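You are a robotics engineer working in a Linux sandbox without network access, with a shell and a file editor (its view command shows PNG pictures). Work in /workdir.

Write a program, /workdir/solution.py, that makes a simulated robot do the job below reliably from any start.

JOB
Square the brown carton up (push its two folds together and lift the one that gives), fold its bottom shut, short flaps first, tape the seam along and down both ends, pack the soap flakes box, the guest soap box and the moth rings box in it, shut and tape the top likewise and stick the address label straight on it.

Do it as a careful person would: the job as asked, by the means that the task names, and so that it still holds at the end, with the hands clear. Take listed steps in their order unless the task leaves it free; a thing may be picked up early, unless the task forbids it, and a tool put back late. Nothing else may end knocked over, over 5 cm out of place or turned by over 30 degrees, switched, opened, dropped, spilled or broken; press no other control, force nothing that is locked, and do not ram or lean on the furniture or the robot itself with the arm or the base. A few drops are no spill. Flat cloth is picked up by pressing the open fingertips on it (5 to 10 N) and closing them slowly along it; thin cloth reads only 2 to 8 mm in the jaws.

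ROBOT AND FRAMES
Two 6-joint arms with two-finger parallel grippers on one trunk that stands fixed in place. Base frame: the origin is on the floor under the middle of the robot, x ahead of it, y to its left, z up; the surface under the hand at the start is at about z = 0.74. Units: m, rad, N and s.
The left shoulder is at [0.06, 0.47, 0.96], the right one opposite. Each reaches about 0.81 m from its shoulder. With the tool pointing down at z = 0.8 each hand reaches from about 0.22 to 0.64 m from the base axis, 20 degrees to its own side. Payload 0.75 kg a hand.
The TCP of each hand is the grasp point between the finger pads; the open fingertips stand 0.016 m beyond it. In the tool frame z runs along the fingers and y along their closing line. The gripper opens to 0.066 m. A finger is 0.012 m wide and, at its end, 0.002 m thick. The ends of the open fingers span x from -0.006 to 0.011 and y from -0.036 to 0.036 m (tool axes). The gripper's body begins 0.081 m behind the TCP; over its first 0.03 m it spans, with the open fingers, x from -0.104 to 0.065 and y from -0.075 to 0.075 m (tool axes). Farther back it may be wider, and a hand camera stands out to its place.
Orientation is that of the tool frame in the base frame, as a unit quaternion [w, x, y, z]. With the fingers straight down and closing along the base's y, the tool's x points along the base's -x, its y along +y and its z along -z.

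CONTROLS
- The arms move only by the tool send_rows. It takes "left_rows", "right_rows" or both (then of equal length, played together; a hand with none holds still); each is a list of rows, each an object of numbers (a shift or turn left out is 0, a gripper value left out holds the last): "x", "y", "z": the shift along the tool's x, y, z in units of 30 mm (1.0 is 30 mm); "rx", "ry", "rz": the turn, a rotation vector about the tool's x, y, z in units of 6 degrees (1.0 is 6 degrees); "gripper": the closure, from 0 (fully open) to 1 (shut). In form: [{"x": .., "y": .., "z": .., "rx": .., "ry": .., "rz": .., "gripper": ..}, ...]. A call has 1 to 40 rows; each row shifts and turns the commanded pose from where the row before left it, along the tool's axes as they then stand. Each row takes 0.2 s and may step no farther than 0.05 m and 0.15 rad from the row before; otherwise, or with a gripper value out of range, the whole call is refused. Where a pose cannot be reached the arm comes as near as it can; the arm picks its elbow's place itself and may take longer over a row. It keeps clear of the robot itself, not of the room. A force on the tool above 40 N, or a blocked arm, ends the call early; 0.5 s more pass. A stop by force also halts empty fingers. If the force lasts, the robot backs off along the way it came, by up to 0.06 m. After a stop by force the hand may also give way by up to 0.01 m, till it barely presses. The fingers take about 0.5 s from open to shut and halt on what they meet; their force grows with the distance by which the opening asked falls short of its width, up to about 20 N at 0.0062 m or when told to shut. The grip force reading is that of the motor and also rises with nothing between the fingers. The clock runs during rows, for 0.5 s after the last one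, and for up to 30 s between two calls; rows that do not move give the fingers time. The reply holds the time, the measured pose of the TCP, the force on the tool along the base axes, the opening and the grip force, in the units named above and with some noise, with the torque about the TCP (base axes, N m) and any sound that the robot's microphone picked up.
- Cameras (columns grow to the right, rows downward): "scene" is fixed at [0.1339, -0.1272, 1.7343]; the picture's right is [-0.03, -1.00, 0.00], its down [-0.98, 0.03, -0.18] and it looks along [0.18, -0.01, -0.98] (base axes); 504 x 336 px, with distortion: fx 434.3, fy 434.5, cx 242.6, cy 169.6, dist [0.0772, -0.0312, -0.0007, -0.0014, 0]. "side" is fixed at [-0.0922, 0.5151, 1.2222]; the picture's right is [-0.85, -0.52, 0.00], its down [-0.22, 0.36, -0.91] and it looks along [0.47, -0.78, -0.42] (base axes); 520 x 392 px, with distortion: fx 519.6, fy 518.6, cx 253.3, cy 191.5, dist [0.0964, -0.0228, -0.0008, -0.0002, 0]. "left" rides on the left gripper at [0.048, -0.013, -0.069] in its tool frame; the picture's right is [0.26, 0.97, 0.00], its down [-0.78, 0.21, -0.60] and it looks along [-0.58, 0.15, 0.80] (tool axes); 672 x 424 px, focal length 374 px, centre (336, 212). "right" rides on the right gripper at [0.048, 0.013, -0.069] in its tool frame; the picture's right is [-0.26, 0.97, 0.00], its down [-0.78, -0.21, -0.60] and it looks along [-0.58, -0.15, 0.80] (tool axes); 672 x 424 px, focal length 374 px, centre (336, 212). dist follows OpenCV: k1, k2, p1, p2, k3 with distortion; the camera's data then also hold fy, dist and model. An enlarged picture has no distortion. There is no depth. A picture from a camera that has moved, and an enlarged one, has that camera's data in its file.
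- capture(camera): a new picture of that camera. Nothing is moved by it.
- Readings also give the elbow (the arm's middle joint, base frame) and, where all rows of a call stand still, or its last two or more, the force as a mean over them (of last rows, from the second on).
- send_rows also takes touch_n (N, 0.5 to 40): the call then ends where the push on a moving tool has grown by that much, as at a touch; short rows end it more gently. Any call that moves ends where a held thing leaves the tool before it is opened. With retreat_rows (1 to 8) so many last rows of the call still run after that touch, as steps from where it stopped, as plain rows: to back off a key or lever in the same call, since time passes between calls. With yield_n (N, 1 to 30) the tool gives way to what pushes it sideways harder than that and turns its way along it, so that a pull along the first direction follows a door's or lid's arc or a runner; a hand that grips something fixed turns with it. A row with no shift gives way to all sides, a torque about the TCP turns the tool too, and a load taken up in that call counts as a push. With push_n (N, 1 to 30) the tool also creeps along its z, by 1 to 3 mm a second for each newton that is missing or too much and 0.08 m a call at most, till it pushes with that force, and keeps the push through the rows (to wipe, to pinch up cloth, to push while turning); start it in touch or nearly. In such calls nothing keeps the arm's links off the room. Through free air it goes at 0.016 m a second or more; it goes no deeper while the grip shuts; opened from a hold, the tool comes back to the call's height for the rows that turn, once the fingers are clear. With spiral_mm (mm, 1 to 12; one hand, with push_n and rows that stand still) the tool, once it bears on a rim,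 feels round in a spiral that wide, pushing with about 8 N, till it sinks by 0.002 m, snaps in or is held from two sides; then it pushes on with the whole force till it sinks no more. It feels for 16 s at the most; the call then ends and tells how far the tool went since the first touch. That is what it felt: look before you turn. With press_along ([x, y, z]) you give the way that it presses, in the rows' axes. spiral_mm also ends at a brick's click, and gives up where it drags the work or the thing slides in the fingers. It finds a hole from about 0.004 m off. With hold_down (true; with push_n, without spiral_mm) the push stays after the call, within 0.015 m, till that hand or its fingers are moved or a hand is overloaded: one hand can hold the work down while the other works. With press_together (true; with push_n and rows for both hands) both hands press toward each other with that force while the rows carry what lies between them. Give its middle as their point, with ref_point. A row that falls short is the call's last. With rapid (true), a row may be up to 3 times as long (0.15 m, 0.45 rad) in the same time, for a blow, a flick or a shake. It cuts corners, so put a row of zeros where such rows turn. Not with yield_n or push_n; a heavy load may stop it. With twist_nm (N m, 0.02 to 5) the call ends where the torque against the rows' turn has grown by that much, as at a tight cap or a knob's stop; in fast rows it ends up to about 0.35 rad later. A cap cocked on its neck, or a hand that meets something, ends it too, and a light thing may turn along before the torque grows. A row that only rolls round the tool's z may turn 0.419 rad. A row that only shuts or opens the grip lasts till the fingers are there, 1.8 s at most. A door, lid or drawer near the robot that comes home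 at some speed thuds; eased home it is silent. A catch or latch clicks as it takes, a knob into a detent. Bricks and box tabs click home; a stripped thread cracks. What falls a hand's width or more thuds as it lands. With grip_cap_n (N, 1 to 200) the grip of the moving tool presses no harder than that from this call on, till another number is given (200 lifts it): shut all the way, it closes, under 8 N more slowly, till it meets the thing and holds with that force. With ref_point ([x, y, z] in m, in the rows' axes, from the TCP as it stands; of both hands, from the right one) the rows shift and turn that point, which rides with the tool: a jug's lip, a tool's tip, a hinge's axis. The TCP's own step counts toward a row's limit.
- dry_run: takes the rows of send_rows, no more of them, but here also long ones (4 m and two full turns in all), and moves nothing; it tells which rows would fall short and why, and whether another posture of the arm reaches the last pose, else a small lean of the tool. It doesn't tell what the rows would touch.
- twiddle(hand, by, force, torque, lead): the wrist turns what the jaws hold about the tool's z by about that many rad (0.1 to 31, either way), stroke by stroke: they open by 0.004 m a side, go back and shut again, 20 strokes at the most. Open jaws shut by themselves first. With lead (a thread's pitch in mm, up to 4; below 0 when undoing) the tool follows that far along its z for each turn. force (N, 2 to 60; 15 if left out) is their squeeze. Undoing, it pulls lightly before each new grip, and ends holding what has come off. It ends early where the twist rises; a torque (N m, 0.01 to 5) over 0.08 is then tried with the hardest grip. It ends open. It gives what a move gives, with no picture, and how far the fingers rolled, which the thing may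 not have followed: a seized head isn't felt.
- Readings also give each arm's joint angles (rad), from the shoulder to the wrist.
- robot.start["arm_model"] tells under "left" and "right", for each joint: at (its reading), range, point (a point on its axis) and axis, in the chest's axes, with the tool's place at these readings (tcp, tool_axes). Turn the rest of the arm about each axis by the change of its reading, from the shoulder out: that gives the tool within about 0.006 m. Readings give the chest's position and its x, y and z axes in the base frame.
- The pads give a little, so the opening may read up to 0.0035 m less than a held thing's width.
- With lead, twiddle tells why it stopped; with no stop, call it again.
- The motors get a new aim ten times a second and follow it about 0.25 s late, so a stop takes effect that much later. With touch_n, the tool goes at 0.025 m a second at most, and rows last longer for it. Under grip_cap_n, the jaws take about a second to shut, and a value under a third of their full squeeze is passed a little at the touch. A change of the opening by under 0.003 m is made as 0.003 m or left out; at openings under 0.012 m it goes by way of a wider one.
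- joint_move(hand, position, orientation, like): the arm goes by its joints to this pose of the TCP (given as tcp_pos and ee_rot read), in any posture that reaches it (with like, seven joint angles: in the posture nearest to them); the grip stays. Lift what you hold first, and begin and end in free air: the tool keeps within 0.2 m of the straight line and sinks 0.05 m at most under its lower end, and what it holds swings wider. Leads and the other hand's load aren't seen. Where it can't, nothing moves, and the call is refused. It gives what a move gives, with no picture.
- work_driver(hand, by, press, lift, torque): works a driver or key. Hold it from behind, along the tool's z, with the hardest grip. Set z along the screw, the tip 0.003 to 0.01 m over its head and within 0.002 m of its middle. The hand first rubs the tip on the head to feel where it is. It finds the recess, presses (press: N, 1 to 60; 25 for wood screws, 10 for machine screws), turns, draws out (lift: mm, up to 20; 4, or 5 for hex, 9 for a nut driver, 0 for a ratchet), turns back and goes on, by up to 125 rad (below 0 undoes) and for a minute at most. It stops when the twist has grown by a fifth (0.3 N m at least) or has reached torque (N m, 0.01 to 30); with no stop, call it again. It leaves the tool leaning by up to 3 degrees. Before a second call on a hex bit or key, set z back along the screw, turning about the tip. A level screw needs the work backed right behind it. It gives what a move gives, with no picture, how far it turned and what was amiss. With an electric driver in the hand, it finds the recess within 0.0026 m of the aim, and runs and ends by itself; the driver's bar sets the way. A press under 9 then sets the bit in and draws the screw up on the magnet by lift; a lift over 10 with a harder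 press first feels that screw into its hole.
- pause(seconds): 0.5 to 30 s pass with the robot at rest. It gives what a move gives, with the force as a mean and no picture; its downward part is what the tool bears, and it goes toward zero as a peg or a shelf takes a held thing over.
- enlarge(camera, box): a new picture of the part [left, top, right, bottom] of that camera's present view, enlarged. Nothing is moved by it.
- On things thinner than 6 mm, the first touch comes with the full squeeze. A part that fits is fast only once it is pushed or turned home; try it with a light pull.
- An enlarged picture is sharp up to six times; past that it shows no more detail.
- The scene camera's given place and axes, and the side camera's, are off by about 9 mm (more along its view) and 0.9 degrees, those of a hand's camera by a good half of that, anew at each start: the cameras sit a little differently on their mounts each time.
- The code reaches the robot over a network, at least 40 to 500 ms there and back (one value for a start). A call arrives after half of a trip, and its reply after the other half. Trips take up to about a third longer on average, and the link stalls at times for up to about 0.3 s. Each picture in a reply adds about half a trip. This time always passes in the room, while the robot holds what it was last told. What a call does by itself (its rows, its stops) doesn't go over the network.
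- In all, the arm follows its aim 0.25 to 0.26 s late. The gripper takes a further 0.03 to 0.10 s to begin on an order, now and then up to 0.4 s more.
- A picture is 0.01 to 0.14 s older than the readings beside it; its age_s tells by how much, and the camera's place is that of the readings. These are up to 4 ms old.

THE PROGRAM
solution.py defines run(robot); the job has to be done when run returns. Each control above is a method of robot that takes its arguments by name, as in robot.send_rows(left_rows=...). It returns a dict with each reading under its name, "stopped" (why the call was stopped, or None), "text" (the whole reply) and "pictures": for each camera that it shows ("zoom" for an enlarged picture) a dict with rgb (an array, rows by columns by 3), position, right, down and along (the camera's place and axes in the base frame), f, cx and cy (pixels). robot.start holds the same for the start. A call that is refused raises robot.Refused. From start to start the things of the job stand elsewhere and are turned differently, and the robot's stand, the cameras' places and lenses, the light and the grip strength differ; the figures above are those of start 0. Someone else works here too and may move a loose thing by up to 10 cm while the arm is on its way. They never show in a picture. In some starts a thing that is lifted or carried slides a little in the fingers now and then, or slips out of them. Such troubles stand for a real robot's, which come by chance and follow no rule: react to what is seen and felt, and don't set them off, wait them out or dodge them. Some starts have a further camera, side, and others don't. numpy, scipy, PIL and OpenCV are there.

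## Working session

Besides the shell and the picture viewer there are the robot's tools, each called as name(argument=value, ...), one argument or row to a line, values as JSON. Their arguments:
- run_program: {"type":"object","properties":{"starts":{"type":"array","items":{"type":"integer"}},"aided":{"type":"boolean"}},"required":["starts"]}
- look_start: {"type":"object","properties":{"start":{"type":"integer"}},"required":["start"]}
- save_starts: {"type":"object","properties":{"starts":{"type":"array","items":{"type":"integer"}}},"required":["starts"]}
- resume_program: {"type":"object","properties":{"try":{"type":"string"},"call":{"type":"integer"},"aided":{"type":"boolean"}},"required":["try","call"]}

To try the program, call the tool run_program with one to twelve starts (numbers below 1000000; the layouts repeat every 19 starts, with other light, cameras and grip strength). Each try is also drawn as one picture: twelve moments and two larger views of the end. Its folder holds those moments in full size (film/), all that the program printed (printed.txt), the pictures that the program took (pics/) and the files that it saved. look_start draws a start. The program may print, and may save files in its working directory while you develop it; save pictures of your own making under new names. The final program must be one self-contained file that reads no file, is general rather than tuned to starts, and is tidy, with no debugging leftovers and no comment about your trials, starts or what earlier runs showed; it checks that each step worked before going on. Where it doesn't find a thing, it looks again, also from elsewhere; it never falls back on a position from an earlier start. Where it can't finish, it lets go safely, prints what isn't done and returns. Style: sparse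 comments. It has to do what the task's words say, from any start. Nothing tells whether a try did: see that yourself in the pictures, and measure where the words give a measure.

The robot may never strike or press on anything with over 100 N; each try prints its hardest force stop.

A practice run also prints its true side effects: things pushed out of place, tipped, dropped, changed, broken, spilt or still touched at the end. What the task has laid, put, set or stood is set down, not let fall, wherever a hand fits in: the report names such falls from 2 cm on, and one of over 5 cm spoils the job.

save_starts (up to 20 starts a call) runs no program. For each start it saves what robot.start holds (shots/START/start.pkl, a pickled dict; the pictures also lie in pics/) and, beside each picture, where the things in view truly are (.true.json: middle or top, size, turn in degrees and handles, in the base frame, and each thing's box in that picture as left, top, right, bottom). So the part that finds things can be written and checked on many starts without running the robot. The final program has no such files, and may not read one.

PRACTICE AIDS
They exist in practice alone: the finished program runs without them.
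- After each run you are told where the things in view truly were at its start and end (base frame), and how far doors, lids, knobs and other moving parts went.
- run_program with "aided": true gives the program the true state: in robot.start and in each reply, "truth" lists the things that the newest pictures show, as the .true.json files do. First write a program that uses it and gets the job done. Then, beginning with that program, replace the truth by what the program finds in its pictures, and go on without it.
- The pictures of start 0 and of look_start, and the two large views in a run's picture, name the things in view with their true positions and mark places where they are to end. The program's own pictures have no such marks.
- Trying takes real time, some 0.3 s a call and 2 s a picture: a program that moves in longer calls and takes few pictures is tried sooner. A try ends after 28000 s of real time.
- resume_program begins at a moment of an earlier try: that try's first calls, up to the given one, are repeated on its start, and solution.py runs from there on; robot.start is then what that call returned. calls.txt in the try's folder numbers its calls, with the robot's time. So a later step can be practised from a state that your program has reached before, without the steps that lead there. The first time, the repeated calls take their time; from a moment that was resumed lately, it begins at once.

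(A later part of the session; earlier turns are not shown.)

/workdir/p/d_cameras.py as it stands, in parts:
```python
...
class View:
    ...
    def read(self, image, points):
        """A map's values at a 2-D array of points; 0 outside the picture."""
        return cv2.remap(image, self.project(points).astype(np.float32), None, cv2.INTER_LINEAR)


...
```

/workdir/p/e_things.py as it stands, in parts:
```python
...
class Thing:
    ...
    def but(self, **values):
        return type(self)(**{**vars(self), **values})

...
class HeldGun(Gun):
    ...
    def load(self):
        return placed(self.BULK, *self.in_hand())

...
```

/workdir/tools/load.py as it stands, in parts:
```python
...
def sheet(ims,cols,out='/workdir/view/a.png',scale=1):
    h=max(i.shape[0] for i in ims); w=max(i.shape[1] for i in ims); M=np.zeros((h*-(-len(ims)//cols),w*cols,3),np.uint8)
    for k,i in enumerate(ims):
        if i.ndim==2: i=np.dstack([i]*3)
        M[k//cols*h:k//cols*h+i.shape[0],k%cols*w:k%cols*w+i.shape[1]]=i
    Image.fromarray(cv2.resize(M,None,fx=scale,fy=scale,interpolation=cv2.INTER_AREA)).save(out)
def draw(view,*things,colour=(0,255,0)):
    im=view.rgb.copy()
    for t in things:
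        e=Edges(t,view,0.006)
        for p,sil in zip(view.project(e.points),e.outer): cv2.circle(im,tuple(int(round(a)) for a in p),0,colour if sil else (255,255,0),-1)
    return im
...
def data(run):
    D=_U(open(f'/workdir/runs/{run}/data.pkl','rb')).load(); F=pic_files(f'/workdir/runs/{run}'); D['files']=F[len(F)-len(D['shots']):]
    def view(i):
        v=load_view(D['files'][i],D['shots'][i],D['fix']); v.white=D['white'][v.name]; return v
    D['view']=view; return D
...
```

```bash
cd /workdir && cat p/e_things.py p/f_fitting.py p/i_survey.py
```

```text
# ---------------------------------------------------------------- models of the things

# A colour is a hue relative to the table's, the range of its strength, and the range of its brightness.
CARD = (0.19, 0.24, (0.75, 2.5), (-2.2, 0.4))
RED = (0.94, 0.0, (0.55, 1.3), (-2.2, 0.2))
ORANGE = (0.38, 0.65, (0.7, 1.4), (-2, 0.2))
WHITE = (-0.02, -0.06, (0, 1.5), (0.16, 1))
DARK = (-0.08, -0.12, (0, 2), (-3, -0.8))
BOXES = {'soap flakes box': ((0.05, 0.085, 0.06), (-0.37, -0.52, (0.6, 1.7), (-2, 0.3))),
         'guest soap box': ((0.045, 0.075, 0.04), (0.36, -0.22, (0.6, 1.7), (-2, 0.4))),
         'moth rings box': ((0.048, 0.048, 0.062), (-0.45, 0.29, (0.55, 1.7), (-2, 0.3)))}
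LENGTH, WIDTH, HEIGHT, FLAP, BOARD = 0.21, 0.15, 0.096, 0.0755, 0.003
SIDES = {'near': -Y, 'right': X, 'far': Y, 'left': -X}


class Thing:
    """A model that can be fitted to pictures: a shape(), a colour for each of its solids, a place and a turn.

    z is the level of what it stands on, height that of its origin above it.
    """
    x = y = yaw = height = 0.0
    z = TABLE

    def __init__(self, **values):
        vars(self).update(values)

    def but(self, **values):
        return type(self)(**{**vars(self), **values})

    def become(self, other, **values):
        vars(self).update(vars(other), **values)

    @property
    def axes(self):
        return np.array([self.ex, self.ey, Z]).T

    @property
    def ex(self):
        return vec(cos(self.yaw), sin(self.yaw), 0)

    @property
    def ey(self):
        return vec(-sin(self.yaw), cos(self.yaw), 0)

    def at(self, x=0.0, y=0.0, z=0.0):
        return vec(self.x, self.y, self.z + self.height) + self.axes @ vec(x, y, z)

    def solids(self):
        return placed(self.shape(), self.at(), self.axes)

    def bulk(self):
        return self.solids()

    def towards(self, other, share):
        return self.but(**{key: getattr(self, key) + share * (getattr(other, key) - getattr(self, key))
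                           for key in ('x', 'y', 'yaw')})


class Box(Thing):
    """Its x runs across the faces by which it is gripped."""

    def shape(self):
        return solid(self.size[2] / 2 * Z, vec(*self.size) / 2)


class Label(Thing):
    name, colours, height = 'address label', [WHITE], 0.075

    def shape(self):
        return solid(0 * Z, (0.0382, 0.0575, 0.0002))


class Feeder(Label):
    """With the label on it, which juts out along -y."""
    name, colours = 'label feeder', [WHITE, DARK]

    def shape(self):
        return joined([super().shape(), block((-0.059, -0.0236, -0.0005), (0.059, 0.0828, -0.075))])


def disc(centre, radius, half, n):
    return joined(solid(centre, (radius, radius * math.tan(math.pi / 2 / n), half), rot(Z, 180 * k / n)) for k in range(n))


class Gun(Thing):
    """Its origin is the middle of the handle; x points ahead, and the roller lies toward -y."""
    name, colours, height = 'tape gun', [RED] + [ORANGE] * 6 + [RED] * 4, 0.029
    HANDLE, ROLL, ROLLER = solid(0 * Z, (0.0643, 0.0096, 0.0143)), vec(0.1238, 0.0275, 0), vec(0.229, -0.035, 0)
    BULK = joined([HANDLE, disc(ROLL, 0.052, 0.029, 4), solid(vec(0.187, -0.021, 0), (0.057, 0.014, 0.029), rot(Z, -18))])

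    def shape(self):
        return joined([self.HANDLE, disc(self.ROLL, 0.052, 0.024, 6), disc(self.ROLL, 0.0355, 0.025, 4)])

    def bulk(self):
        return placed(self.BULK, self.at(), self.axes)


class HeldGun(Gun):
    """The gun hanging from the right hand: x, y, z are in the tool's frame; it swings about y and gives about x."""
    z = swing = give = 0.0
    tool = (0 * Z, np.eye(3))

    def in_hand(self):
        return vec(self.x, self.y, self.z), rot(Y, -self.swing) @ rot(X, -self.give) @ rot(Y, -90)

    def load(self):
        return placed(self.BULK, *self.in_hand())

    def solids(self):
        return placed(placed(self.shape(), *self.in_hand()), *self.tool)


@functools.lru_cache(64)
def carton_shape(lying, wall, legs, *flaps):
    slant = vec(cos(wall), sin(wall), 0)
    first = vec(-LENGTH / 2, BOARD, 0) if lying else -LENGTH / 2 * X - WIDTH / 2 * slant
    folds = [first, first + LENGTH * X, first + LENGTH * X + WIDTH * slant, first + WIDTH * slant, first]
    upper = HEIGHT / 2 if lying else 0
    parts = []
    for side, flap, a, b in zip(SIDES, flaps, folds, folds[1:]):
        along, long = unit(b - a), side in ('near', 'far')
        out, half = cross(along, Z), norm(b - a) / 2
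        middle = (a + b) / 2 + out * BOARD / 2 + (upper - HEIGHT / 2) * Z
        parts.append(solid(middle, (half + BOARD * long, BOARD / 2, HEIGHT / 2), np.column_stack([along, out, Z])))
        for up, angle in ((Z, flap), (-Z, legs)):
            way = up * cos(angle) - out * sin(angle)
            hinge = middle + up * (HEIGHT / 2 - (0 if long else 0.0035))
            parts.append(solid(hinge + way * FLAP / 2, (half - 0.001, BOARD / 2, FLAP / 2),
                               np.column_stack([along, cross(way, along), way])))
    return placed(joined(parts), 0 * Z, rot(X, 90 * lying))


class Carton(Thing):
    """x points to the right. Lying, the origin is on the table under the lowest wall; standing, amid the upper opening.

    The named flaps are those of the end being worked on, from 0 (straight on) to 90 (folded); legs are the other four.
    """
    name, colours = 'carton', [CARD] * 12
    lying, wall, legs = True, 2.0, 0.0
    near = right = far = left = 0.0

    @property
    def height(self):
        return 0 if self.lying else 0.098 if self.legs else 0.172

    def shape(self):
        return carton_shape(self.lying, self.wall, self.legs, self.near, self.right, self.far, self.left)

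    def flaps(self, shorts, longs):
        return self.but(left=shorts, right=shorts, near=longs, far=longs)

    def out(self, side):
        return self.axes @ SIDES[side]

    def on_flap(self, side, angle, reach, off=0.0):
        """A point of a flap's outer face at a fold angle, reach from the crease and off above the face."""
        half, drop = ((WIDTH + BOARD) / 2, 0) if side in ('near', 'far') else ((LENGTH + BOARD) / 2, 0.0035)
        off += 0.0017
        return (self.at(z=reach * cos(angle) + off * sin(angle) - drop)
                + self.out(side) * (half - reach * sin(angle) + off * cos(angle)))


# ---------------------------------------------------------------- fitting models to pictures

EDGE_LINES = np.array([(np.insert(signs, k, 0), np.eye(3)[k]) for k in range(3) for signs in itertools.product((-1, 1), repeat=2)])


class Edges:
    """Points on the edges of a model that a view should show, with the solid seen on either side of them."""

    def __init__(self, thing, view, spacing=0.01, cover=NOTHING):
        solids = thing.solids()
        eye = np.einsum('kij,kj->ki', solids[:, 1:4], view.eye - solids[:, 0])
        facing = (EDGE_LINES[:, 0] * eye[:, None] > solids[:, None, 4]).any(2)
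        count = np.round(2 * solids[:, 4] @ EDGE_LINES[:, 1].T / spacing + 0.1).astype(int) * facing
        part, line = np.divmod(np.repeat(np.arange(count.size), count.ravel()), 12)
        along = np.concatenate([(np.arange(n) + 0.5) / n * 2 - 1 for n in count.ravel()])
        self.part, self.local = part, EDGE_LINES[line, 0] + EDGE_LINES[line, 1] * along[:, None]
        self.points = self.on(solids)
        across = cross(unit(self.points - view.eye), solids[part, 1 + line // 4])
        self.across, pixels = unit(across + 1e-9), view.project(self.points)
        self.keep(view.inside(pixels, 6) & (norm(across) > 0.3))
        self.keep(~view.covered[tuple(view.project(self.points).astype(int).T[::-1])])
        self.keep(cast(view.eye, self.points, joined([solids, cover]))[2] > -0.0015)
        (one, normal_one, past_one), (two, normal_two, past_two) = (
            cast(view.eye, self.points + side * self.across, solids) for side in (-0.0007, 0.0007))
        self.sides, self.outer = np.column_stack([one, two]), (one < 0) != (two < 0)
        unlike = np.array([[a != b for a in thing.colours] for b in thing.colours])[one, two]
        crease = (np.abs((normal_one * normal_two).sum(1)) < 0.8) | (np.abs(past_one - past_two) > 0.02)
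        self.outer |= unlike & (one >= 0)
        self.keep(self.outer | crease & (one >= 0))

    def keep(self, which):
        vars(self).update({key: value[which] for key, value in vars(self).items()})

    def on(self, solids):
        own = solids[self.part]
        return own[:, 0] + np.einsum('ni,nij->nj', self.local * own[:, 4], own[:, 1:4])

    def evidence(self, thing, view, offsets):
        """How much the picture looks like each edge, at even offsets across it."""
        step = offsets[1] - offsets[0]
        pixel = np.median(norm(self.points - view.eye)) / view.f
        k = max(1, round(pixel / step))
        wide = offsets[0] + step * np.arange(-2 * k, len(offsets) + 2 * k)
        points = self.points[:, None] + wide[:, None] * self.across[:, None]
        tint = view.read(view.tints, points)
        slope = norm((tint[:, 3 * k:-k] - tint[:, k:-3 * k]) * [1.5, 1.5, 1])
        shares = {colour: view.read(view.share(colour), points) / 2 + 0.5 for colour in set(thing.colours)}
        shares, n = np.array([shares[colour] for colour in thing.colours]), np.arange(len(points))
        fits = 1.0
        for (own, other), part in zip((self.sides.T, self.sides.T[::-1]), (slice(0, -4 * k), slice(4 * k, None))):
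            fits = fits * np.where(own[:, None] >= 0, shares[own, n], 1 - shares[other, n])[:, part]
        near_best = cv2.dilate(slope, np.ones((1, 4 * k + 1)))
        return (slope / (near_best + 1e-6)) ** 4 * slope / (slope + 0.08) * (0.1 + fits) * np.where(self.outer, 1, 0.6)[:, None]


def search(thing, views, reach, turn, cover=NOTHING):
    """The place and turn within some range at which the model's colours fit best, and how well, from -1 to 1."""
    random, radius = np.random.default_rng(0), np.ptp(corners(thing.solids())[..., :2], axis=(0, 1)).max() / 2
    blur = min(max(reach / 3, 0.006), 0.025, 0.6 * radius)
    centre = thing.solids()[:, 0].mean(0)
    shifts, turns = sweep(-reach, reach, blur / 2), sweep(-turn, turn, math.degrees(blur / radius) / 1.5)
    shifts = np.array(list(itertools.product(shifts, shifts, [0])))
    score, total = np.zeros((len(turns), len(shifts))), 1e-9
    for view in views:
        edges = Edges(thing, view, 0.006, cover)
        edges.keep(edges.outer)
        if len(edges.points) < 5:
            continue
        which = random.integers(len(edges.points), size=240)
        points = edges.points[which] + random.uniform(-1.5 * blur, 1.5 * blur, (240, 1)) * edges.across[which]
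        hit = cast(view.eye, points, thing.solids())[0]
        colour_of, sign = np.where(hit < 0, edges.sides[which].max(1), hit), np.where(hit < 0, -1., 1.)
        weight = len(edges.points) / 240
        total += len(edges.points)
        for colour in set(thing.colours):
            own = np.array([colour == other for other in thing.colours])[colour_of]
            for i, angle in enumerate(turns if own.any() else ()):
                spots = centre + (points[own] - centre) @ rot(Z, angle).T + shifts[:, None]
                score[i] += weight * view.read(view.share(colour), spots) @ sign[own]
    score = score / total - 0.01 * norm(shifts) / reach - 0.01 * np.abs(turns)[:, None] / turn
    i, j = np.unravel_index(score.argmax(), score.shape)
    x, y, _ = centre + shifts[j] + rot(Z, turns[i]) @ (thing.at() - centre)
    thing = thing.but(x=x, y=y, yaw=thing.yaw + turns[i])
    if blur > 0.008:
        return search(thing, views, blur * 0.9, math.degrees(blur / radius), cover)
    return thing, score[i, j]


def refine(thing, views, spread, cover=NOTHING):
    """Fits the values named in spread to the pictures' edges. Also gives the share of the outline that was found."""
    keys, first = list(spread), vec(*(getattr(thing, key) for key in spread))
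    doubt = vec(*spread.values(), *(0.001 if view.name in HANDS else 0.002 for view in views for _ in 'uv'))
    change, share = np.zeros(len(doubt)), 0.0
    for reach, blurs in ((0.012, (0.005, 0.003)), (0.006, (0.002, 0.0012)), (0.004, (0.001, 0.0007))):
        offsets, rows, evidence, outer = np.linspace(-reach, reach, 25), [], [], []
        nudged = [thing.but(**{key: getattr(thing, key) + 0.01 * spread[key]}).solids() for key in keys]
        for i, view in enumerate(views):
            edges = Edges(thing, view, cover=cover)
            if len(edges.points) > 3:
                J = np.zeros((len(edges.points), len(doubt)))
                J[:, :len(keys)] = np.transpose([((edges.on(solids) - edges.points) * edges.across).sum(1) / 0.01 for solids in nudged])
                own = slice(len(keys) + 2 * i, len(keys) + 2 * i + 2)
                J[:, own] = edges.across @ view.axes[:, :2] * doubt[own]
                edges.points = edges.points + edges.across * (J[:, own] @ change[own])[:, None]
                rows.append(J)
                evidence.append(edges.evidence(thing, view, offsets))
                outer.append(edges.outer)
        if not rows:
            return thing, 0.0
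        J, evidence, outer, step = np.concatenate(rows), np.concatenate(evidence), np.concatenate(outer), 0 * change
        for blur in np.repeat(blurs, 5):
            likely = evidence * np.exp(-0.5 * ((offsets - (J @ step)[:, None]) / blur) ** 2)
            mass = likely.sum(1) + 1e-9
            weighted = J.T * (mass / (mass + 0.4)) / (3 * blur) ** 2
            step = np.linalg.solve(weighted @ J + np.eye(len(doubt)), weighted @ (likely @ offsets / mass) - change)
        change += step
        thing = thing.but(**dict(zip(keys, first + (change * doubt)[:len(keys)])))
        found = (evidence * (np.abs(offsets - (J @ step)[:, None]) < 0.002)).max(1) > 0.25
        share = found[outer].sum() / (outer.sum() + 5)
    return thing, share


# ---------------------------------------------------------------- finding things

PLACE = dict(x=0.008, y=0.008, yaw=4)
TABLE_TOP = (0.001, 0.001, (0, 1), (-0.6, 0.3))
CELL = 0.005


def table_grid(z):
    return np.stack(np.meshgrid(np.arange(0.1, 0.8, CELL), np.arange(-0.9, 0.9, CELL), [z], indexing='ij'), -1)[:, :, 0]


def nearest_views(thing, views, count):
    """The views that show most of a thing, the steep and close ones first."""
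    points = corners(thing.solids()).reshape(-1, 3)

    def worth(view):
        pixels, line = view.project(points), view.eye - points.mean(0)
        seen = (~view.covered[tuple(pixels[view.inside(pixels)].astype(int).T[::-1])]).sum() / len(points)
        return seen ** 2 * unit(line)[2] ** 2 * min(view.f / norm(line), 900)
    return sorted(views, key=worth)[-count:]


def find(thing, views, turn, near_edge=0.17, cover=NOTHING):
    """Looks for a thing anywhere on the table. Gives it and the share of its outline that was found."""
    points = corners(thing.solids()).reshape(-1, 3)
    grid, window = table_grid(points[:, 2].max() - 0.005), int(np.ptp(points[:, :2], axis=0).min() / CELL)
    likely = grid[..., 0] > near_edge + 0.01
    for colour in set(thing.colours):
        shares = np.array([view.read(view.share(colour), grid) for view in views])
        likely = likely * cv2.blur(np.maximum(shares, 0).sum(0) / (np.abs(shares).sum(0) + 0.5), (window, window))
    best = thing, 0.0
    for _ in range(4):
        spot = grid[np.unravel_index(likely.argmax(), likely.shape)]
        likely[norm(grid - spot) < 0.08] = 0
        x, y, _ = spot + thing.at() - (points.min(0) + points.max(0)) / 2
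        guess = thing.but(x=x, y=y)
        chosen = nearest_views(guess, views, 5)
        guess = search(guess, chosen[-3:], 0.06, turn, cover)[0]
        best = max(best, refine(guess, chosen, PLACE, cover), key=lambda pair: pair[1])
        if best[1] > 0.55:
            break
    return best


def table_edges(views, solids):
    """How near to the robot and how far to its left the table is seen to reach."""
    grid = table_grid(TABLE)
    shares = np.array([view.read(cv2.blur(view.share(TABLE_TOP), (7, 7)), grid) for view in views])
    local = np.einsum('xyki,kji->xykj', grid[:, :, None] - solids[:, 0], solids[:, 1:4])
    free = (np.abs(local) > solids[:, 4] + 0.03).any(3).all(2)
    on, seen = (shares.max(0) > 0.5) & free, (np.abs(shares).max(0) > 0.5) & free
    x, y = grid[:, 0, 0], grid[0, :, 1]
    across, ahead = (y > -0.45) & (y < 0.35), (x > 0.27) & (x < 0.6)
    off_rows = on[:, across].sum(1) < 0.45 * seen[:, across].sum(1)
    off_columns = on[ahead].sum(0) <= 0.45 * seen[ahead].sum(0)
    return x[off_rows & (x < 0.33)].max(initial=0.17) + CELL, y[off_columns & (y > 0.3)].min(initial=0.7)


def leaflet_solids(points):
    """The leaning leaflet from the points that lie on one slope, as wide as they allow; None if there are too few."""
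    points, lean, best = points[(points[:, 0] > 0.42) & (points[:, 2] > TABLE + 0.02)], 30, (25, None, None)
    for yaw in sweep(-35, 35, 0.5):
        axes = rot(Z, yaw) @ rot(Y, lean)
        depth = (points - TABLE * Z) @ axes[:, 0]
        close = np.abs(depth[:, None] - depth) < 0.004
        if close.sum(1).max(initial=0) > best[0]:
            best = close.sum(1).max(), axes, points[close[close.sum(1).argmax()]]
    if best[1] is None:
        return None
    local = (best[2] - TABLE * Z) @ best[1]
    depth, (low, high) = np.median(local[:, 0]), np.percentile(local[:, 1], [1, 99])
    foot = depth * sin(lean) / cos(lean)
    return placed(block((depth, min(high - 0.42, low), foot), (depth + 0.12, max(low + 0.42, high), foot + 0.31)), TABLE * Z, best[1])


def survey(views, points):
    """All the things of the job by name, the leaflet's solids and the table's edges."""
    wanted = [(Carton(yaw=-90), 45), (Feeder(yaw=-90), 45), (Gun(), 45)]
    wanted += [(Box(name=name, size=size, colours=[colour]), 90) for name, (size, colour) in BOXES.items()]
    things = {}
    for thing, turn in wanted:
        things[thing.name], share = find(thing, views, turn)
        if share < 0.4:
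            raise Trouble(f'the {thing.name} was not found')
    close = [view for view in views if view.name in HANDS]
    level = np.median([refine(thing, nearest_views(thing, close, 10), dict(PLACE, z=0.006))[0].z
                       for thing in things.values() if not isinstance(thing, (Carton, Gun))])
    for thing in things.values():
        thing.become(refine(thing.but(z=level), nearest_views(thing, views, 8), PLACE)[0])
    leaflet = leaflet_solids(points)
    if leaflet is None:
        raise Trouble('the leaflet was not found')
    return things, leaflet, table_edges(views, joined(thing.bulk() for thing in things.values()))
```

View /workdir/runs/074_start0/film.png

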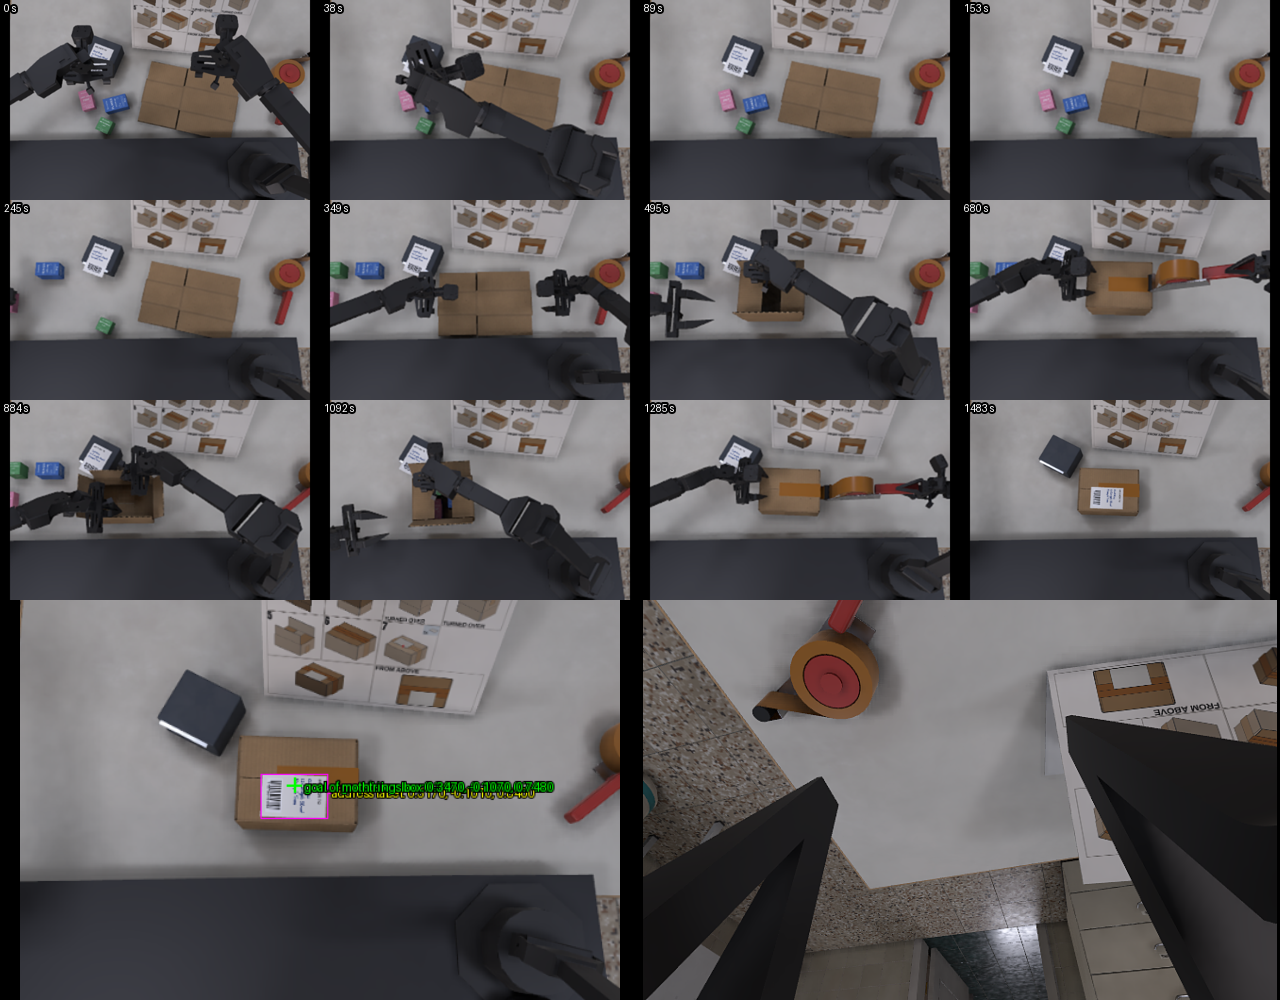

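```bash
cd /workdir && cat tools/lg.sh; tools/lg.sh 074_start0 5 9 | cut -c1-170
```

```text
#!/bin/bash
# lg.sh RUN FROMSTEP [TOSTEP] [grep pattern]
awk -v a=$2 -v b=${3:-99} '$2=="STEP"{s=$3} s>=a&&s<=b' /workdir/runs/$1/log.txt | grep -E "${4:-.}" | sed 's/ send_ / /; s/, /,/g; s/  */ /g' | cut -c1-${W:-190}
291 STEP 5 take the tape gun for the bottom clock 580 real 581
292 to carry L[3,-1,2] w65.6
293 to carry R[1,0,3] w66.0
293 READY carry left {'twist': -18,'tilt': 7,'sign': -1} 15 carry right {'twist': -18,'tilt': 7,'sign': 1} 15
296 LOOK#24 carton 331,-56,-92.1 w88 n52 r83 f45 l85 -> 332,-54,-92.1 w88 n52 r83 f45 l85 share 0.91 sr | T [0.243,-0.049,0.864] -92.0 t90 w87/87 F53 R89 B45 L89
297 carry.near L[-5,4,4] w65.6 R[-5,-1,5] w66.0
298 carry.clamp L[-7,32,8] w66.0 R[-8,-32,8] w66.0
299 carry.lift L[7,18,-8] w65.0 R[3,-21,-8] w65.6
300 carry.go L[-6,26,2] w65.0 R[-6,-17,3] w65.8
301 carry.lower L[-5,30,8] w65.4 R[-8,-21,5] w66.0
302 carry.free L[5,-6,-5] w65.6 R[-4,2,4] w66.0
303 carry.away L[-2,0,-6] w65.6 R[0,2,-5] w66.0
306 LOOK#25 carton 354,-145,-90.0 w88 n52 r83 f45 l85 -> 361,-145,-91.8 w89 n50 r82 f44 l82 share 0.92 sr | T [0.271,-0.143,0.864] -92.0 t90 w90/90 F50 R87 B44 L87
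307 to take_gun R[2,-1,-3] w66.0
307 READY take_gun right {} 15
310 LOOK#26 tape gun 301,-607,-22.3 -> 300,-605,-22.1 share 0.68 sr | T [0.375,-0.621,0.769] -22.0 t0
311 take_gun.near R[1,-1,4] w66.0
314 LOOK#27 tape gun 300,-605,-22.1 -> 301,-606,-22.1 share 0.70 sr | T [0.375,-0.621,0.769] -22.0 t0
315 take_gun.around R[3,-1,4] w66.0
316 take_gun.around R[3,-1,7] w21.8
317 take_gun.lift R[-8,4,-5] w21.8
318 take_gun.hang R[-6,3,-9] w21.8
320 GUN#28 0.4,0.0,8.0 swing -16.8 give 0.0 | T (array([10., 1., 7.]),-16.9)
321 take_gun.hang R[8,-2,0] w21.8
323 GUN#29 0.0,0.0,10.0 swing -5.1 give 0.0 | T (array([12., 1., 5.]),-5.2)
323 STEP 6 tape the bottom to the right clock 650 real 674
324 to hold_end L[-8,9,-4] w65.6
324 READY hold_end left {'sign': 1} 15
327 LOOK#30 carton 361,-145,-91.8 w89 n50 r82 f44 l82 -> 359,-143,-91.9 w89 n50 r82 f44 l82 share 0.89 sl | T [0.271,-0.143,0.864] -92.0 t90 w90/90 F50 R87 B44 L87
328 hold_end.near L[2,-1,4] w65.6
329 hold_end.press L[2,0,14] w64.0
332 LOOK#31 carton 359,-143,-91.9 w89 n89 r90 f89 l90 -> 360,-145,-92.0 w89 n89 r90 f89 l90 share 0.91 sl | T [0.271,-0.143,0.864] -92.0 t90 w90/90 F90 R90 B88 L90
333 to tape_right R[2,-1,-8] w21.8
333 READY tape_right right {} 15
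334 tape_right.near R[6,2,0] w21.8
335 tape_right.press R[2,-1,9] w22.8 heard: rip
336 tape_right.top R[1,2,3] w23.0 heard: rip,rip,rip,rip
337 tape_right.edge R[-2,3,-2] w23.0
338 tape_right.edge R[4,-5,-9] w23.0
339 tape_right.edge R[5,-5,-8] w23.0
340 tape_right.edge R[4,-8,-7] w23.0
341 tape_right.edge R[5,-12,-6] w23.0 heard: rip
342 tape_right.edge R[4,-17,-6] w23.0
343 tape_right.edge R[1,-10,0] w23.2 heard: rip
344 tape_right.away R[-2,0,-10] w23.0 heard: snap
345 hold_end.away L[-1,0,-5] w65.6
349 LOOK#32 carton 360,-145,-92.0 w89 n89 r90 f89 l90 -> 357,-142,-92.0 w89 n87 r90 f90 l90 share 0.91 slr | T [0.269,-0.141,0.864] -92.0 t90 w90/90 F90 R90 B90 L90
349 STEP 7 tape the bottom from the left clock 705 real 790
351 GUN#33 -0.4,0.0,10.6 swing -29.3 give 0.0 | T (array([11., 0., 7.]),-4.8)
352 to hold_edge L[0,14,-4] w65.6
352 READY hold_edge left {'sign': 1} 15
356 LOOK#34 carton 357,-142,-92.0 w89 n87 r90 f90 l90 -> 359,-145,-91.8 w89 n87 r90 f90 l90 share 0.92 slr | T [0.269,-0.141,0.864] -92.0 t90 w90/90 F90 R90 B90 L90
357 hold_edge.near L[-1,6,1] w65.6
358 hold_edge.press L[2,-12,22] w65.6
359 to tape_left R[7,1,3] w22.8
359 READY tape_left right {} 15
360 tape_left.near R[-5,-10,-10] w21.8
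361 tape_left.press R[-2,3,-6] w23.2
362 tape_left.wall R[6,16,1] w23.2
363 tape_left.edge R[-2,0,-9] w22.8
364 tape_left.top R[5,6,7] w23.0
365 tape_left.away R[-1,1,-10] w21.8
366 hold_edge.away L[1,-4,-3] w65.6
369 LOOK#35 carton 359,-145,-91.8 w89 n87 r90 f90 l90 -> 355,-153,-94.4 w89 n87 r90 f89 l90 share 0.94 sl | T [0.266,-0.145,0.864] -95.0 t90 w90/90 F90 R90 B90 L90
369 STEP 8 put the tape gun back clock 754 real 876
370 to lay_gun R[-6,4,-9] w21.8
370 READY lay_gun right {'tilt': 20} 15
371 lay_gun.near R[6,-3,1] w21.8
372 lay_gun.touch R[10,-4,10] w21.8
373 lay_gun.lay R[2,0,4] w24.2
374 lay_gun.lay R[3,-1,4] w65.6
375 lay_gun.away R[0,0,-6] w65.6
381 LOOK#36 tape gun 301,-606,-22.1 -> 327,-655,-52.5 share 0.74 srsr | T [0.381,-0.713,0.769] -53.0 t0
381 STEP 9 turn the carton over clock 778 real 909
382 to carry L[4,-9,-5] w65.6
383 to carry joint L[5,-8,-4] w65.6
384 to carry L[7,-7,-3] w65.6
385 to carry R[1,0,4] w65.6
386 to carry joint R[2,0,2] w65.6
387 to carry R[1,-1,2] w65.6
387 READY carry left {'twist': 0,'tilt': 14,'sign': 1} 9 carry right {'twist': -18,'tilt': 7,'sign': 1} 15
391 LOOK#37 carton 355,-153,-94.4 w89 n87 r90 f89 l90 -> 354,-151,-94.6 w89 n87 r90 f89 l90 share 0.94 slr | T [0.266,-0.145,0.864] -95.0 t90 w90/90 F90 R90 B90 L90
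392 carry.near L[-5,5,4] w65.6 R[-4,0,4] w65.6
393 carry.clamp L[-8,29,9] w66.0 R[-4,-24,4] w65.0
394 carry.lift L[7,10,-10] w65.6 R[4,-16,-5] w65.2
395 carry.go L[-5,24,3] w65.6 R[-6,-19,5] w65.4
396 carry.go L[8,13,-10] w64.6 R[-9,-28,6] w66.0
397 carry.lower L[-6,29,7] w65.6 R[-6,-31,9] w65.4
398 carry.free L[4,-3,-6] w65.6 R[4,2,-7] w65.6
399 carry.away L[6,-2,-6] w65.6 R[6,3,-6] w65.6
402 LOOK#38 carton 321,-20,-90.0 w90 n0 r0 f0 l0 -> 328,-19,-90.0 w90 n1 r0 f-2 l-0 share 0.77 sl | T [0.394,-0.018,0.79] -90.0 t90 w90/90 F-1 R-0 B1 L1
```

```bash
cd /workdir && tools/lg.sh 074_start0 16 22 | cut -c1-170; cat tools/load.py
```

```text
583 STEP 16 take the tape gun for the top clock 1177 real 1434
584 to carry L[0,-1,3] w65.6
585 to carry joint L[1,-2,4] w65.6
586 to carry L[2,-2,3] w65.6
587 to carry R[2,2,3] w66.0
587 READY carry left {'twist': 36,'tilt': 14,'sign': -1} 6 carry right {'twist': -18,'tilt': 7,'sign': -1} 15
589 LOOK#63 carton 330,-17,-87.9 w90 n49 r87 f44 l87 -> 330,-17,-88.1 w90 n49 r87 f44 l87 share 0.95 s | T [0.395,-0.014,0.79] -88.0 t90 w90/90 F44 R87 B50 L87
590 carry.near L[-4,2,5] w65.6 R[-5,-3,5] w66.0
591 carry.clamp L[-6,27,10] w66.0 R[-12,-29,11] w66.0
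592 carry.lift L[6,14,-9] w65.6 R[2,-14,-12] w66.0
593 carry.go L[-4,20,4] w65.4 R[3,-12,-12] w66.0
594 carry.lower L[-5,24,10] w65.8 R[-11,-18,7] w66.0
595 carry.free L[5,-6,-7] w65.6 R[4,0,-1] w66.0
596 carry.away L[6,-5,-4] w65.6 R[6,0,-5] w66.0
599 LOOK#64 carton 354,-110,-90.0 w90 n49 r87 f44 l87 -> 359,-110,-92.9 w90 n48 r86 f44 l87 share 0.96 sl | T [0.425,-0.115,0.79] -93.0 t90 w90/90 F44 R87 B49 L87
600 to take_gun R[1,0,-4] w66.0
600 READY take_gun right {} 15
603 LOOK#65 tape gun 327,-655,-52.5 -> 327,-655,-52.7 share 0.68 sr | T [0.381,-0.713,0.769] -53.0 t0
604 take_gun.near R[1,0,3] w66.0
607 LOOK#66 tape gun 327,-655,-52.7 -> 328,-656,-52.7 share 0.66 sr | T [0.381,-0.713,0.769] -53.0 t0
608 take_gun.around R[0,-1,3] w66.0
609 take_gun.around R[-1,1,2] w21.8
610 take_gun.lift R[-6,5,-4] w21.8
611 take_gun.hang R[0,-1,-8] w21.8
613 GUN#67 0.3,0.0,8.0 swing -16.2 give 0.0 | T (array([12., 1., 6.]),-14.7)
614 take_gun.hang R[10,-4,1] w21.8
616 GUN#68 0.6,0.0,11.7 swing -2.3 give 0.0 | T (array([13., 1., 6.]),-2.6)
616 STEP 17 tape the top to the right clock 1247 real 1527
617 to hold_end L[-5,7,0] w65.6
618 to hold_end joint L[-6,7,0] w65.6
619 to hold_end L[-7,8,-2] w65.6
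619 READY hold_end left {'sign': 1} 15
622 LOOK#69 carton 359,-110,-92.9 w90 n48 r86 f44 l87 -> 360,-109,-92.8 w90 n48 r86 f44 l87 share 0.97 sl | T [0.425,-0.115,0.79] -93.0 t90 w90/? F44 R87 B49 L87
623 hold_end.near L[-6,7,2] w65.6
624 hold_end.press L[1,4,15] w64.4
627 LOOK#70 carton 360,-109,-92.8 w90 n89 r90 f89 l90 -> 360,-111,-92.8 w90 n89 r90 f89 l90 share 0.95 sl | T [0.425,-0.115,0.79] -93.0 t90 w90/? F88 R90 B90 L90
628 to tape_right R[8,-1,0] w21.8
628 READY tape_right right {} 15
629 tape_right.near R[1,-1,-1] w21.8
630 tape_right.press R[-2,-3,6] w22.8 heard: rip
631 tape_right.top R[2,1,5] w23.0 heard: rip,rip,rip,rip
632 tape_right.edge R[-4,4,-1] w23.0
633 tape_right.edge R[5,-3,-9] w23.0
634 tape_right.edge R[4,-5,-10] w23.0
635 tape_right.edge R[5,-5,-9] w23.0
636 tape_right.edge R[4,-7,-10] w23.0
637 tape_right.edge R[4,-10,-9] w23.0 heard: rip
638 tape_right.edge R[4,-16,-8] w23.2
639 tape_right.edge R[-2,-7,-1] w23.4 heard: rip,snap,rip
640 tape_right.away R[0,-1,-8] w23.0 heard: snap
641 hold_end.away L[-1,0,-5] w65.6
645 LOOK#71 carton 360,-111,-92.8 w90 n89 r90 f89 l90 -> 359,-109,-92.6 w90 n89 r90 f90 l90 share 0.93 slr | T [0.424,-0.113,0.79] -93.0 t90 w90/? F90 R90 B90 L90
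645 STEP 18 tape the top from the left clock 1306 real 1648
647 GUN#72 -0.0,0.0,12.1 swing -25.5 give 0.0 | T (array([12., 0., 8.]),-2.4)
648 to hold_edge L[0,10,0] w65.6
648 READY hold_edge left {'sign': 1} 15
652 LOOK#73 carton 359,-109,-92.6 w90 n89 r90 f90 l90 -> 360,-111,-92.6 w90 n89 r90 f90 l90 share 0.91 slr | T [0.424,-0.113,0.79] -93.0 t90 w90/90 F90 R90 B90 L90
653 hold_edge.near L[-2,10,1] w65.6
654 hold_edge.press L[-1,4,19] w65.6
655 to tape_left R[7,3,0] w22.8
655 READY tape_left right {} 15
656 tape_left.near R[-6,-9,-8] w21.8
657 tape_left.press R[-4,-2,-9] w25.2
658 tape_left.wall R[2,11,-4] w24.8
659 tape_left.edge R[1,6,-4] w23.2
660 tape_left.top R[5,6,6] w22.8
661 tape_left.away R[2,2,-8] w21.8
662 hold_edge.away L[0,1,-4] w65.6
665 LOOK#74 carton 360,-111,-92.6 w90 n89 r90 f90 l90 -> 359,-112,-92.8 w90 n88 r90 f90 l90 share 0.89 sl | T [0.424,-0.113,0.79] -93.0 t90 w90/90 F90 R90 B90 L90
665 STEP 19 put the tape gun back clock 1356 real 1745
666 to lay_gun R[-6,4,-9] w21.8
666 READY lay_gun right {'tilt': 30} 15
667 lay_gun.near R[2,-2,0] w21.8
668 lay_gun.touch R[4,-2,8] w21.8
669 lay_gun.lay R[-5,4,10] w21.8
670 lay_gun.lay R[-2,2,3] w65.6
671 lay_gun.away R[-1,0,-6] w65.6
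674 LOOK#75 tape gun 328,-656,-52.7 -> 333,-660,-52.9 share 0.69 sr | T [0.387,-0.719,0.769] -53.0 t0
674 STEP 20 stick the label on clock 1378 real 1776
675 to take_label L[1,-7,-1] w25.6
676 to take_label L[2,-10,-3] w25.6
677 to take_label joint L[2,-10,-3] w25.6
678 to take_label L[3,-5,-5] w25.6
678 READY take_label left {'sign': 1,'turn': -25} 15
681 LOOK#76 carton 359,-112,-92.8 w90 n88 r90 f90 l90 -> 359,-110,-92.7 w90 n88 r90 f90 l90 share 0.94 sl | T [0.424,-0.113,0.79] -93.0 t90 w90/90 F90 R? B90 L90
684 LOOK#77 address label 479,78,-111.6 -> 479,88,-118.2 share 0.94 sl | T [0.468,0.088,0.815] -118.0 t0
685 take_label.near L[-5,2,6] w25.6
688 LOOK#78 address label 479,88,-118.2 -> 480,89,-118.2 share 0.92 sl | T [0.468,0.088,0.815] -118.0 t0
689 take_label.around L[-4,4,5] w25.6
690 take_label.around L[-11,11,11] w0.2
691 take_label.peel L[3,-3,-7] w0.2
692 take_label.go L[-8,8,2] w0.2
693 take_label.lay L[0,1,3] w0.2
694 to press_label R[3,-2,0] w39.6
695 to press_label R[-2,-2,-4] w39.6
695 READY press_label right {'sign': 1,'lean': 25} 15
696 press_label.above 0 R[0,-2,3] w39.6
697 press_label.press 0 R[-1,-5,22] w40.4
698 press_label.press 0 L[1,1,2] w6.4
699 take_label.out L[8,-7,-5] w6.4
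700 take_label.away L[8,-6,-3] w6.4
701 press_label.lift 0 R[-1,0,-6] w39.6
702 press_label.above 1 R[-5,-5,0] w39.6
703 press_label.press 1 R[-1,-6,20] w40.2
704 press_label.lift 1 R[0,-1,-6] w39.6
705 press_label.above 2 R[-5,-6,1] w39.6
706 press_label.press 2 R[1,-5,17] w40.0
707 press_label.lift 2 R[-2,-2,-5] w39.6
708 press_label.above 3 R[-6,-5,0] w39.6
709 press_label.press 3 R[-2,-6,15] w40.0
710 press_label.lift 3 R[0,1,-5] w39.6
711 press_label.away R[6,5,-2] w39.6
712 to watch L[2,-2,-2] w65.6
713 to watch L[2,1,-3] w65.6
714 to watch joint L[1,0,-4] w65.6
715 to watch L[2,-3,-2] w65.6
716 to watch R[4,2,-2] w65.6
717 to watch R[0,1,-4] w65.6
717 READY watch left {'side': 0,'steep': 48,'flip': 1} 15 watch right {'side': 0,'steep': 48,'flip': 1} 15
721 LOOK#79 address label 329,-108,-182.7 -> 328,-101,-182.9 share 0.97 slr | T [0.317,-0.101,0.84] 177.0 t0
721 STEP 21 take the hands away clock 1471 real 1901
722 to watch L[7,1,4] w65.6
723 to watch R[0,1,-5] w65.6
import pickle,glob,json,sys,time
from PIL import Image
exec(''.join(open(f).read() for f in sorted(glob.glob('/workdir/p/[a-j]_*.py'))))
np.set_printoptions(precision=3,suppress=True,linewidth=200)
def pic_files(d): return sorted((f for f in glob.glob(f'{d}/pics/*.png') if not f.split('/')[-1].startswith('000_')),key=lambda f:int(f.split('/')[-1].split('_')[0]))
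def load_view(f,shot,fix):
    n,name,given,shape=shot[:4]
    p=json.load(open(f[:-3]+'json')); p['rgb']=np.array(Image.open(f).convert('RGB'))
    return View(name,p,given,fix[name],shape,None)
def load_survey(s):
    d=sorted(glob.glob(f'/workdir/runs/*_start{s}/survey.pkl'))[-1][:-11]; shots,fix,cloud,truth=pickle.load(open(d+'/survey.pkl','rb'))
    V=[load_view(f,x,fix) for f,x in zip(pic_files(d),shots)]
    for n in fix:
        w=table_tint([v for v in V if v.name==n])
        for v in V:
            if v.name==n: v.white=w
    return V,fix,cloud,truth
def sheet(ims,cols,out='/workdir/view/a.png',scale=1):
    h=max(i.shape[0] for i in ims); w=max(i.shape[1] for i in ims); M=np.zeros((h*-(-len(ims)//cols),w*cols,3),np.uint8)
    for k,i in enumerate(ims):
        if i.ndim==2: i=np.dstack([i]*3)
        M[k//cols*h:k//cols*h+i.shape[0],k%cols*w:k%cols*w+i.shape[1]]=i
    Image.fromarray(cv2.resize(M,None,fx=scale,fy=scale,interpolation=cv2.INTER_AREA)).save(out)
def draw(view,*things,colour=(0,255,0)):
    im=view.rgb.copy()
    for t in things:
        e=Edges(t,view,0.006)
        for p,sil in zip(view.project(e.points),e.outer): cv2.circle(im,tuple(int(round(a)) for a in p),0,colour if sil else (255,255,0),-1)
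    return im
def load_things(s):
    T,leaflet,edges,fix=pickle.load(open(f'/workdir/shots/{s}/things.pkl','rb'))
    return {n:globals()[c](**v) for n,(c,v) in T.items()},leaflet,edges,fix
def make_room(s):
    exec(open('/workdir/tools/dry.py').read(),D:={})
    things,leaflet,edges,fix=load_things(s); arms=Arms(D['Fake'](globals(),s)); room=Room(arms)
    for h in HANDS: arms.offset[h]=fix[h][6:]
    room.near_edge,room.left_edge=edges; room.put('leaflet',leaflet)
    for n in('label feeder','tape gun'): room.put(n,things[n].bulk(),0.015)
    return room,things
exec(''.join(open(f).read() for f in sorted(glob.glob('/workdir/p/[k-l]_*.py'))))
class _U(pickle.Unpickler):
    def persistent_load(s,k): return None if k=='*' else globals()[k]
def state(run,i): return _U(open(f'/workdir/runs/{run}/state{i}.pkl','rb')).load()[0]
def data(run):
    D=_U(open(f'/workdir/runs/{run}/data.pkl','rb')).load(); F=pic_files(f'/workdir/runs/{run}'); D['files']=F[len(F)-len(D['shots']):]
    def view(i):
        v=load_view(D['files'][i],D['shots'][i],D['fix']); v.white=D['white'][v.name]; return v
    D['view']=view; return D
def low(room,needs): return [(n.make.__name__+n.hand[0] if isinstance(n,Stroke) else i, round(1000*v)) for i,n in enumerate(needs) if (v:=(rate(room,n) if isinstance(n,Stroke) else room.spare(n,('carton',)) if isinstance(n,np.ndarray) else n))<0.01]
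def tips(D,a,b,hands=HANDS):
    """true fingertip middle after calls a..b"""
    for n,tag,k,r,heard in D['trace']:
        if a<=n<=b and k!='pause':
            out=[]
            for h in hands:
                A=Arms.__new__(Arms); A.last=r; p,R=forward(h,A.read_joints(h)+D['fix'][h][6:])
                out+=[h[0].upper(),((p+R@vec(.0035,0,.016))*1000).round(1),'y',R[:,1].round(2),'F',np.round(r[h+'_wrist_force'])]
            print(n,tag,*out,*heard)
```

```bash
cd /workdir && cat > /tmp/t.py <<'E'
exec(open('/workdir/tools/load.py').read())
D=data('074_start0'); ims=[]
for i in (28,29,33,68,72):
    n,tag,before,after,fit,truth,shots=D['looks'][i]
    v=D['view'](shots[0]); ims.append(draw(v,after)); print(i,after.swing,fit[1])
    if i in(33,):
        b=before.but(tool=after.tool); ims.append(draw(v,b))
sheet(ims,2,scale=0.9)
E
OMP_NUM_THREADS=1 python /tmp/t.py | tail; tools/lg.sh 074_start6 5 9 'LOOK|GUN|STOP|FAIL|Trouble' | cut -c1-200;  tools/lg.sh 074_start9 5 9 | cut -c1-170
```

```text
28 -16.805751725344937 0.034482758620689655
29 -5.114480230264278 0.0967741935483871
33 -29.328466212268754 0.02702702702702703
68 -2.2646179046087536 0.06451612903225806
72 -25.47625456746859 0.05405405405405406
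285 LOOK#22 carton 323,-16,-93.0 w87 n53 r84 f42 l84 -> 323,-18,-93.1 w87 n53 r84 f42 l84 share 0.83 slr | T [0.249,-0.01,0.864] -93.0 t90 w87/87 F53 R88 B43 L89
295 LOOK#23 carton 354,-145,-90.0 w87 n53 r84 f42 l84 -> 360,-147,-91.3 w89 n52 r83 f42 l84 share 0.91 sl | T [0.286,-0.143,0.864] -91.0 t90 w89/89 F52 R87 B42 L88
304 LOOK#24 tape gun 333,-556,40.8 -> 285,-484,1.2 share 0.73 slrslr | T [0.376,-0.464,0.769] 2.0 t0
304 FAILED to take_gun Traceback (most recent call last):
 raise Trouble(f'the {thing.name} has moved')
<run_path>.Trouble: the tape gun has moved
323 STEP 5 take the tape gun for the bottom clock 534 real 541
324 to carry L[1,-1,1] w65.5
325 to carry R[1,0,3] w65.9
325 READY carry left {'twist': -18,'tilt': 7,'sign': 1} 15 carry right {'twist': -18,'tilt': 7,'sign': 1} 15
329 LOOK#30 carton 329,-28,-92.6 w87 n53 r84 f45 l82 -> 329,-27,-92.5 w87 n53 r84 f45 l82 share 0.88 slr | T [0.251,-0.019,0.864] -92.0 t90 w87/87 F53 R89 B45 L89
330 carry.near L[-4,3,3] w65.5 R[-4,-2,5] w65.9
331 carry.clamp L[-6,36,8] w65.9 R[-7,-36,8] w65.9
332 carry.lift L[6,21,-7] w65.1 R[3,-22,-8] w65.9
333 carry.go L[-4,24,2] w65.1 R[-5,-18,3] w65.9
334 carry.lower L[-3,23,7] w65.1 R[-4,-20,5] w65.9
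335 carry.free L[4,-4,-6] w65.5 R[-3,1,4] w65.9
336 carry.away L[1,-1,-4] w65.5 R[1,1,-6] w65.9
340 LOOK#31 carton 354,-145,-90.0 w87 n53 r84 f45 l82 -> 361,-146,-91.8 w89 n50 r82 f44 l82 share 0.93 slr | T [0.285,-0.14,0.864] -91.0 t90 w90/90 F50 R87 B44 L87
341 to take_gun R[1,0,-4] w65.9
341 READY take_gun right {} 15
344 LOOK#32 tape gun 389,-622,19.9 -> 388,-624,20.3 share 0.79 sr | T [0.469,-0.571,0.769] 21.0 t0
345 take_gun.near R[1,0,3] w65.9
348 LOOK#33 tape gun 388,-624,20.3 -> 388,-624,20.3 share 0.77 sr | T [0.469,-0.571,0.769] 21.0 t0
349 take_gun.around R[0,0,4] w65.9
350 take_gun.around R[-1,1,4] w21.8
351 take_gun.lift R[-6,0,-3] w21.8
352 take_gun.hang R[1,0,-7] w21.8
354 GUN#34 1.0,0.0,7.1 swing -22.0 give 0.0 | T (array([-6., 5.,13.]),-19.8)
355 take_gun.hang R[8,-4,0] w21.8
357 GUN#35 1.6,0.0,7.3 swing 3.8 give 0.0 | T (array([-6., 4.,14.]),-5.8)
357 STEP 6 tape the bottom to the right clock 598 real 626
358 to hold_end L[-3,6,0] w65.5
358 READY hold_end left {'sign': 1} 15
361 LOOK#36 carton 361,-146,-91.8 w89 n50 r82 f44 l82 -> 362,-144,-91.9 w89 n49 r82 f44 l82 share 0.94 sl | T [0.285,-0.14,0.864] -91.0 t90 w90/90 F50 R87 B44 L87
362 hold_end.near L[1,-1,4] w65.5
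363 hold_end.press L[1,2,13] w64.4
366 LOOK#37 carton 362,-144,-91.9 w89 n89 r90 f89 l90 -> 362,-145,-92.0 w89 n89 r90 f89 l90 share 0.92 sl | T [0.285,-0.14,0.864] -91.0 t90 w90/90 F89 R90 B89 L90
367 to tape_right R[0,0,-9] w21.8
367 READY tape_right right {} 14
368 tape_right.near R[8,0,1] w21.8
369 tape_right.press R[2,-2,10] w22.9
370 tape_right.top R[0,1,4] w22.9
371 tape_right.edge R[-1,1,0] w22.9
372 tape_right.edge R[4,-11,-8] w22.9
373 tape_right.edge R[4,-14,-8] w22.9
374 tape_right.edge R[4,-16,-7] w22.9
375 tape_right.edge R[4,-18,-6] w23.3
376 tape_right.edge R[4,-19,-7] w24.1
377 tape_right.edge R[4,-19,-6] w24.8
378 tape_right.edge R[5,-19,-6] w25.5
379 tape_right.edge R[3,-18,-6] w26.6
380 tape_right.edge R[4,-18,-6] w27.4
381 tape_right.edge R[4,-18,-6] w28.9
382 tape_right.edge R[0,-13,0] w28.9
383 tape_right.away R[-4,1,-10] w22.9
384 hold_end.away L[0,-1,-4] w65.5
388 LOOK#38 carton 362,-145,-92.0 w89 n89 r90 f89 l90 -> 359,-139,-94.9 w89 n93 r90 f88 l90 share 0.77 slr | T [0.283,-0.128,0.864] -94.0 t90 w88/88 F52 R88 B52 L88
388 STEP 7 tape the bottom from the left clock 654 real 745
390 GUN#39 1.4,0.0,7.5 swing 30.0 give 0.0 | T (array([-4., 2.,14.]),-9.0)
391 to hold_edge L[-1,11,-2] w65.5
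391 READY hold_edge left {'sign': 1} 15
395 LOOK#40 carton 359,-139,-94.9 w89 n93 r90 f88 l90 -> 359,-139,-94.8 w89 n93 r90 f88 l90 share 0.67 slr | T [0.283,-0.128,0.864] -94.0 t90 w88/88 F52 R88 B52 L88
396 hold_edge.near L[-2,5,2] w65.5
397 hold_edge.press L[1,-5,19] w65.5
397 READY tape_left right {} -1000
397 FAILED to tape_left Traceback (most recent call last):
 File "solution.py",line 2234,in run
 job.attempt(step,*args) if hasattr(job,'attempt') else step(*args)
 ~~~~^^^^^^^
 File "solution.py",line 2082,in tape_left
 self.ready(roll,busy=['left'])
 ~~~~~~~~~~^^^^^^^^^^^^^^^^^^^^^
 File "solution.py",line 2211,in ready
 try: return ready0(s,*strokes,**k)
 ~~~~~~^^^^^^^^^^^^^^^^^^
 File "solution.py",line 1827,in ready
 raise Trouble(f'no room for the {stroke.hand} hand to work')
<run_path>.Trouble: no room for the right hand to work
```

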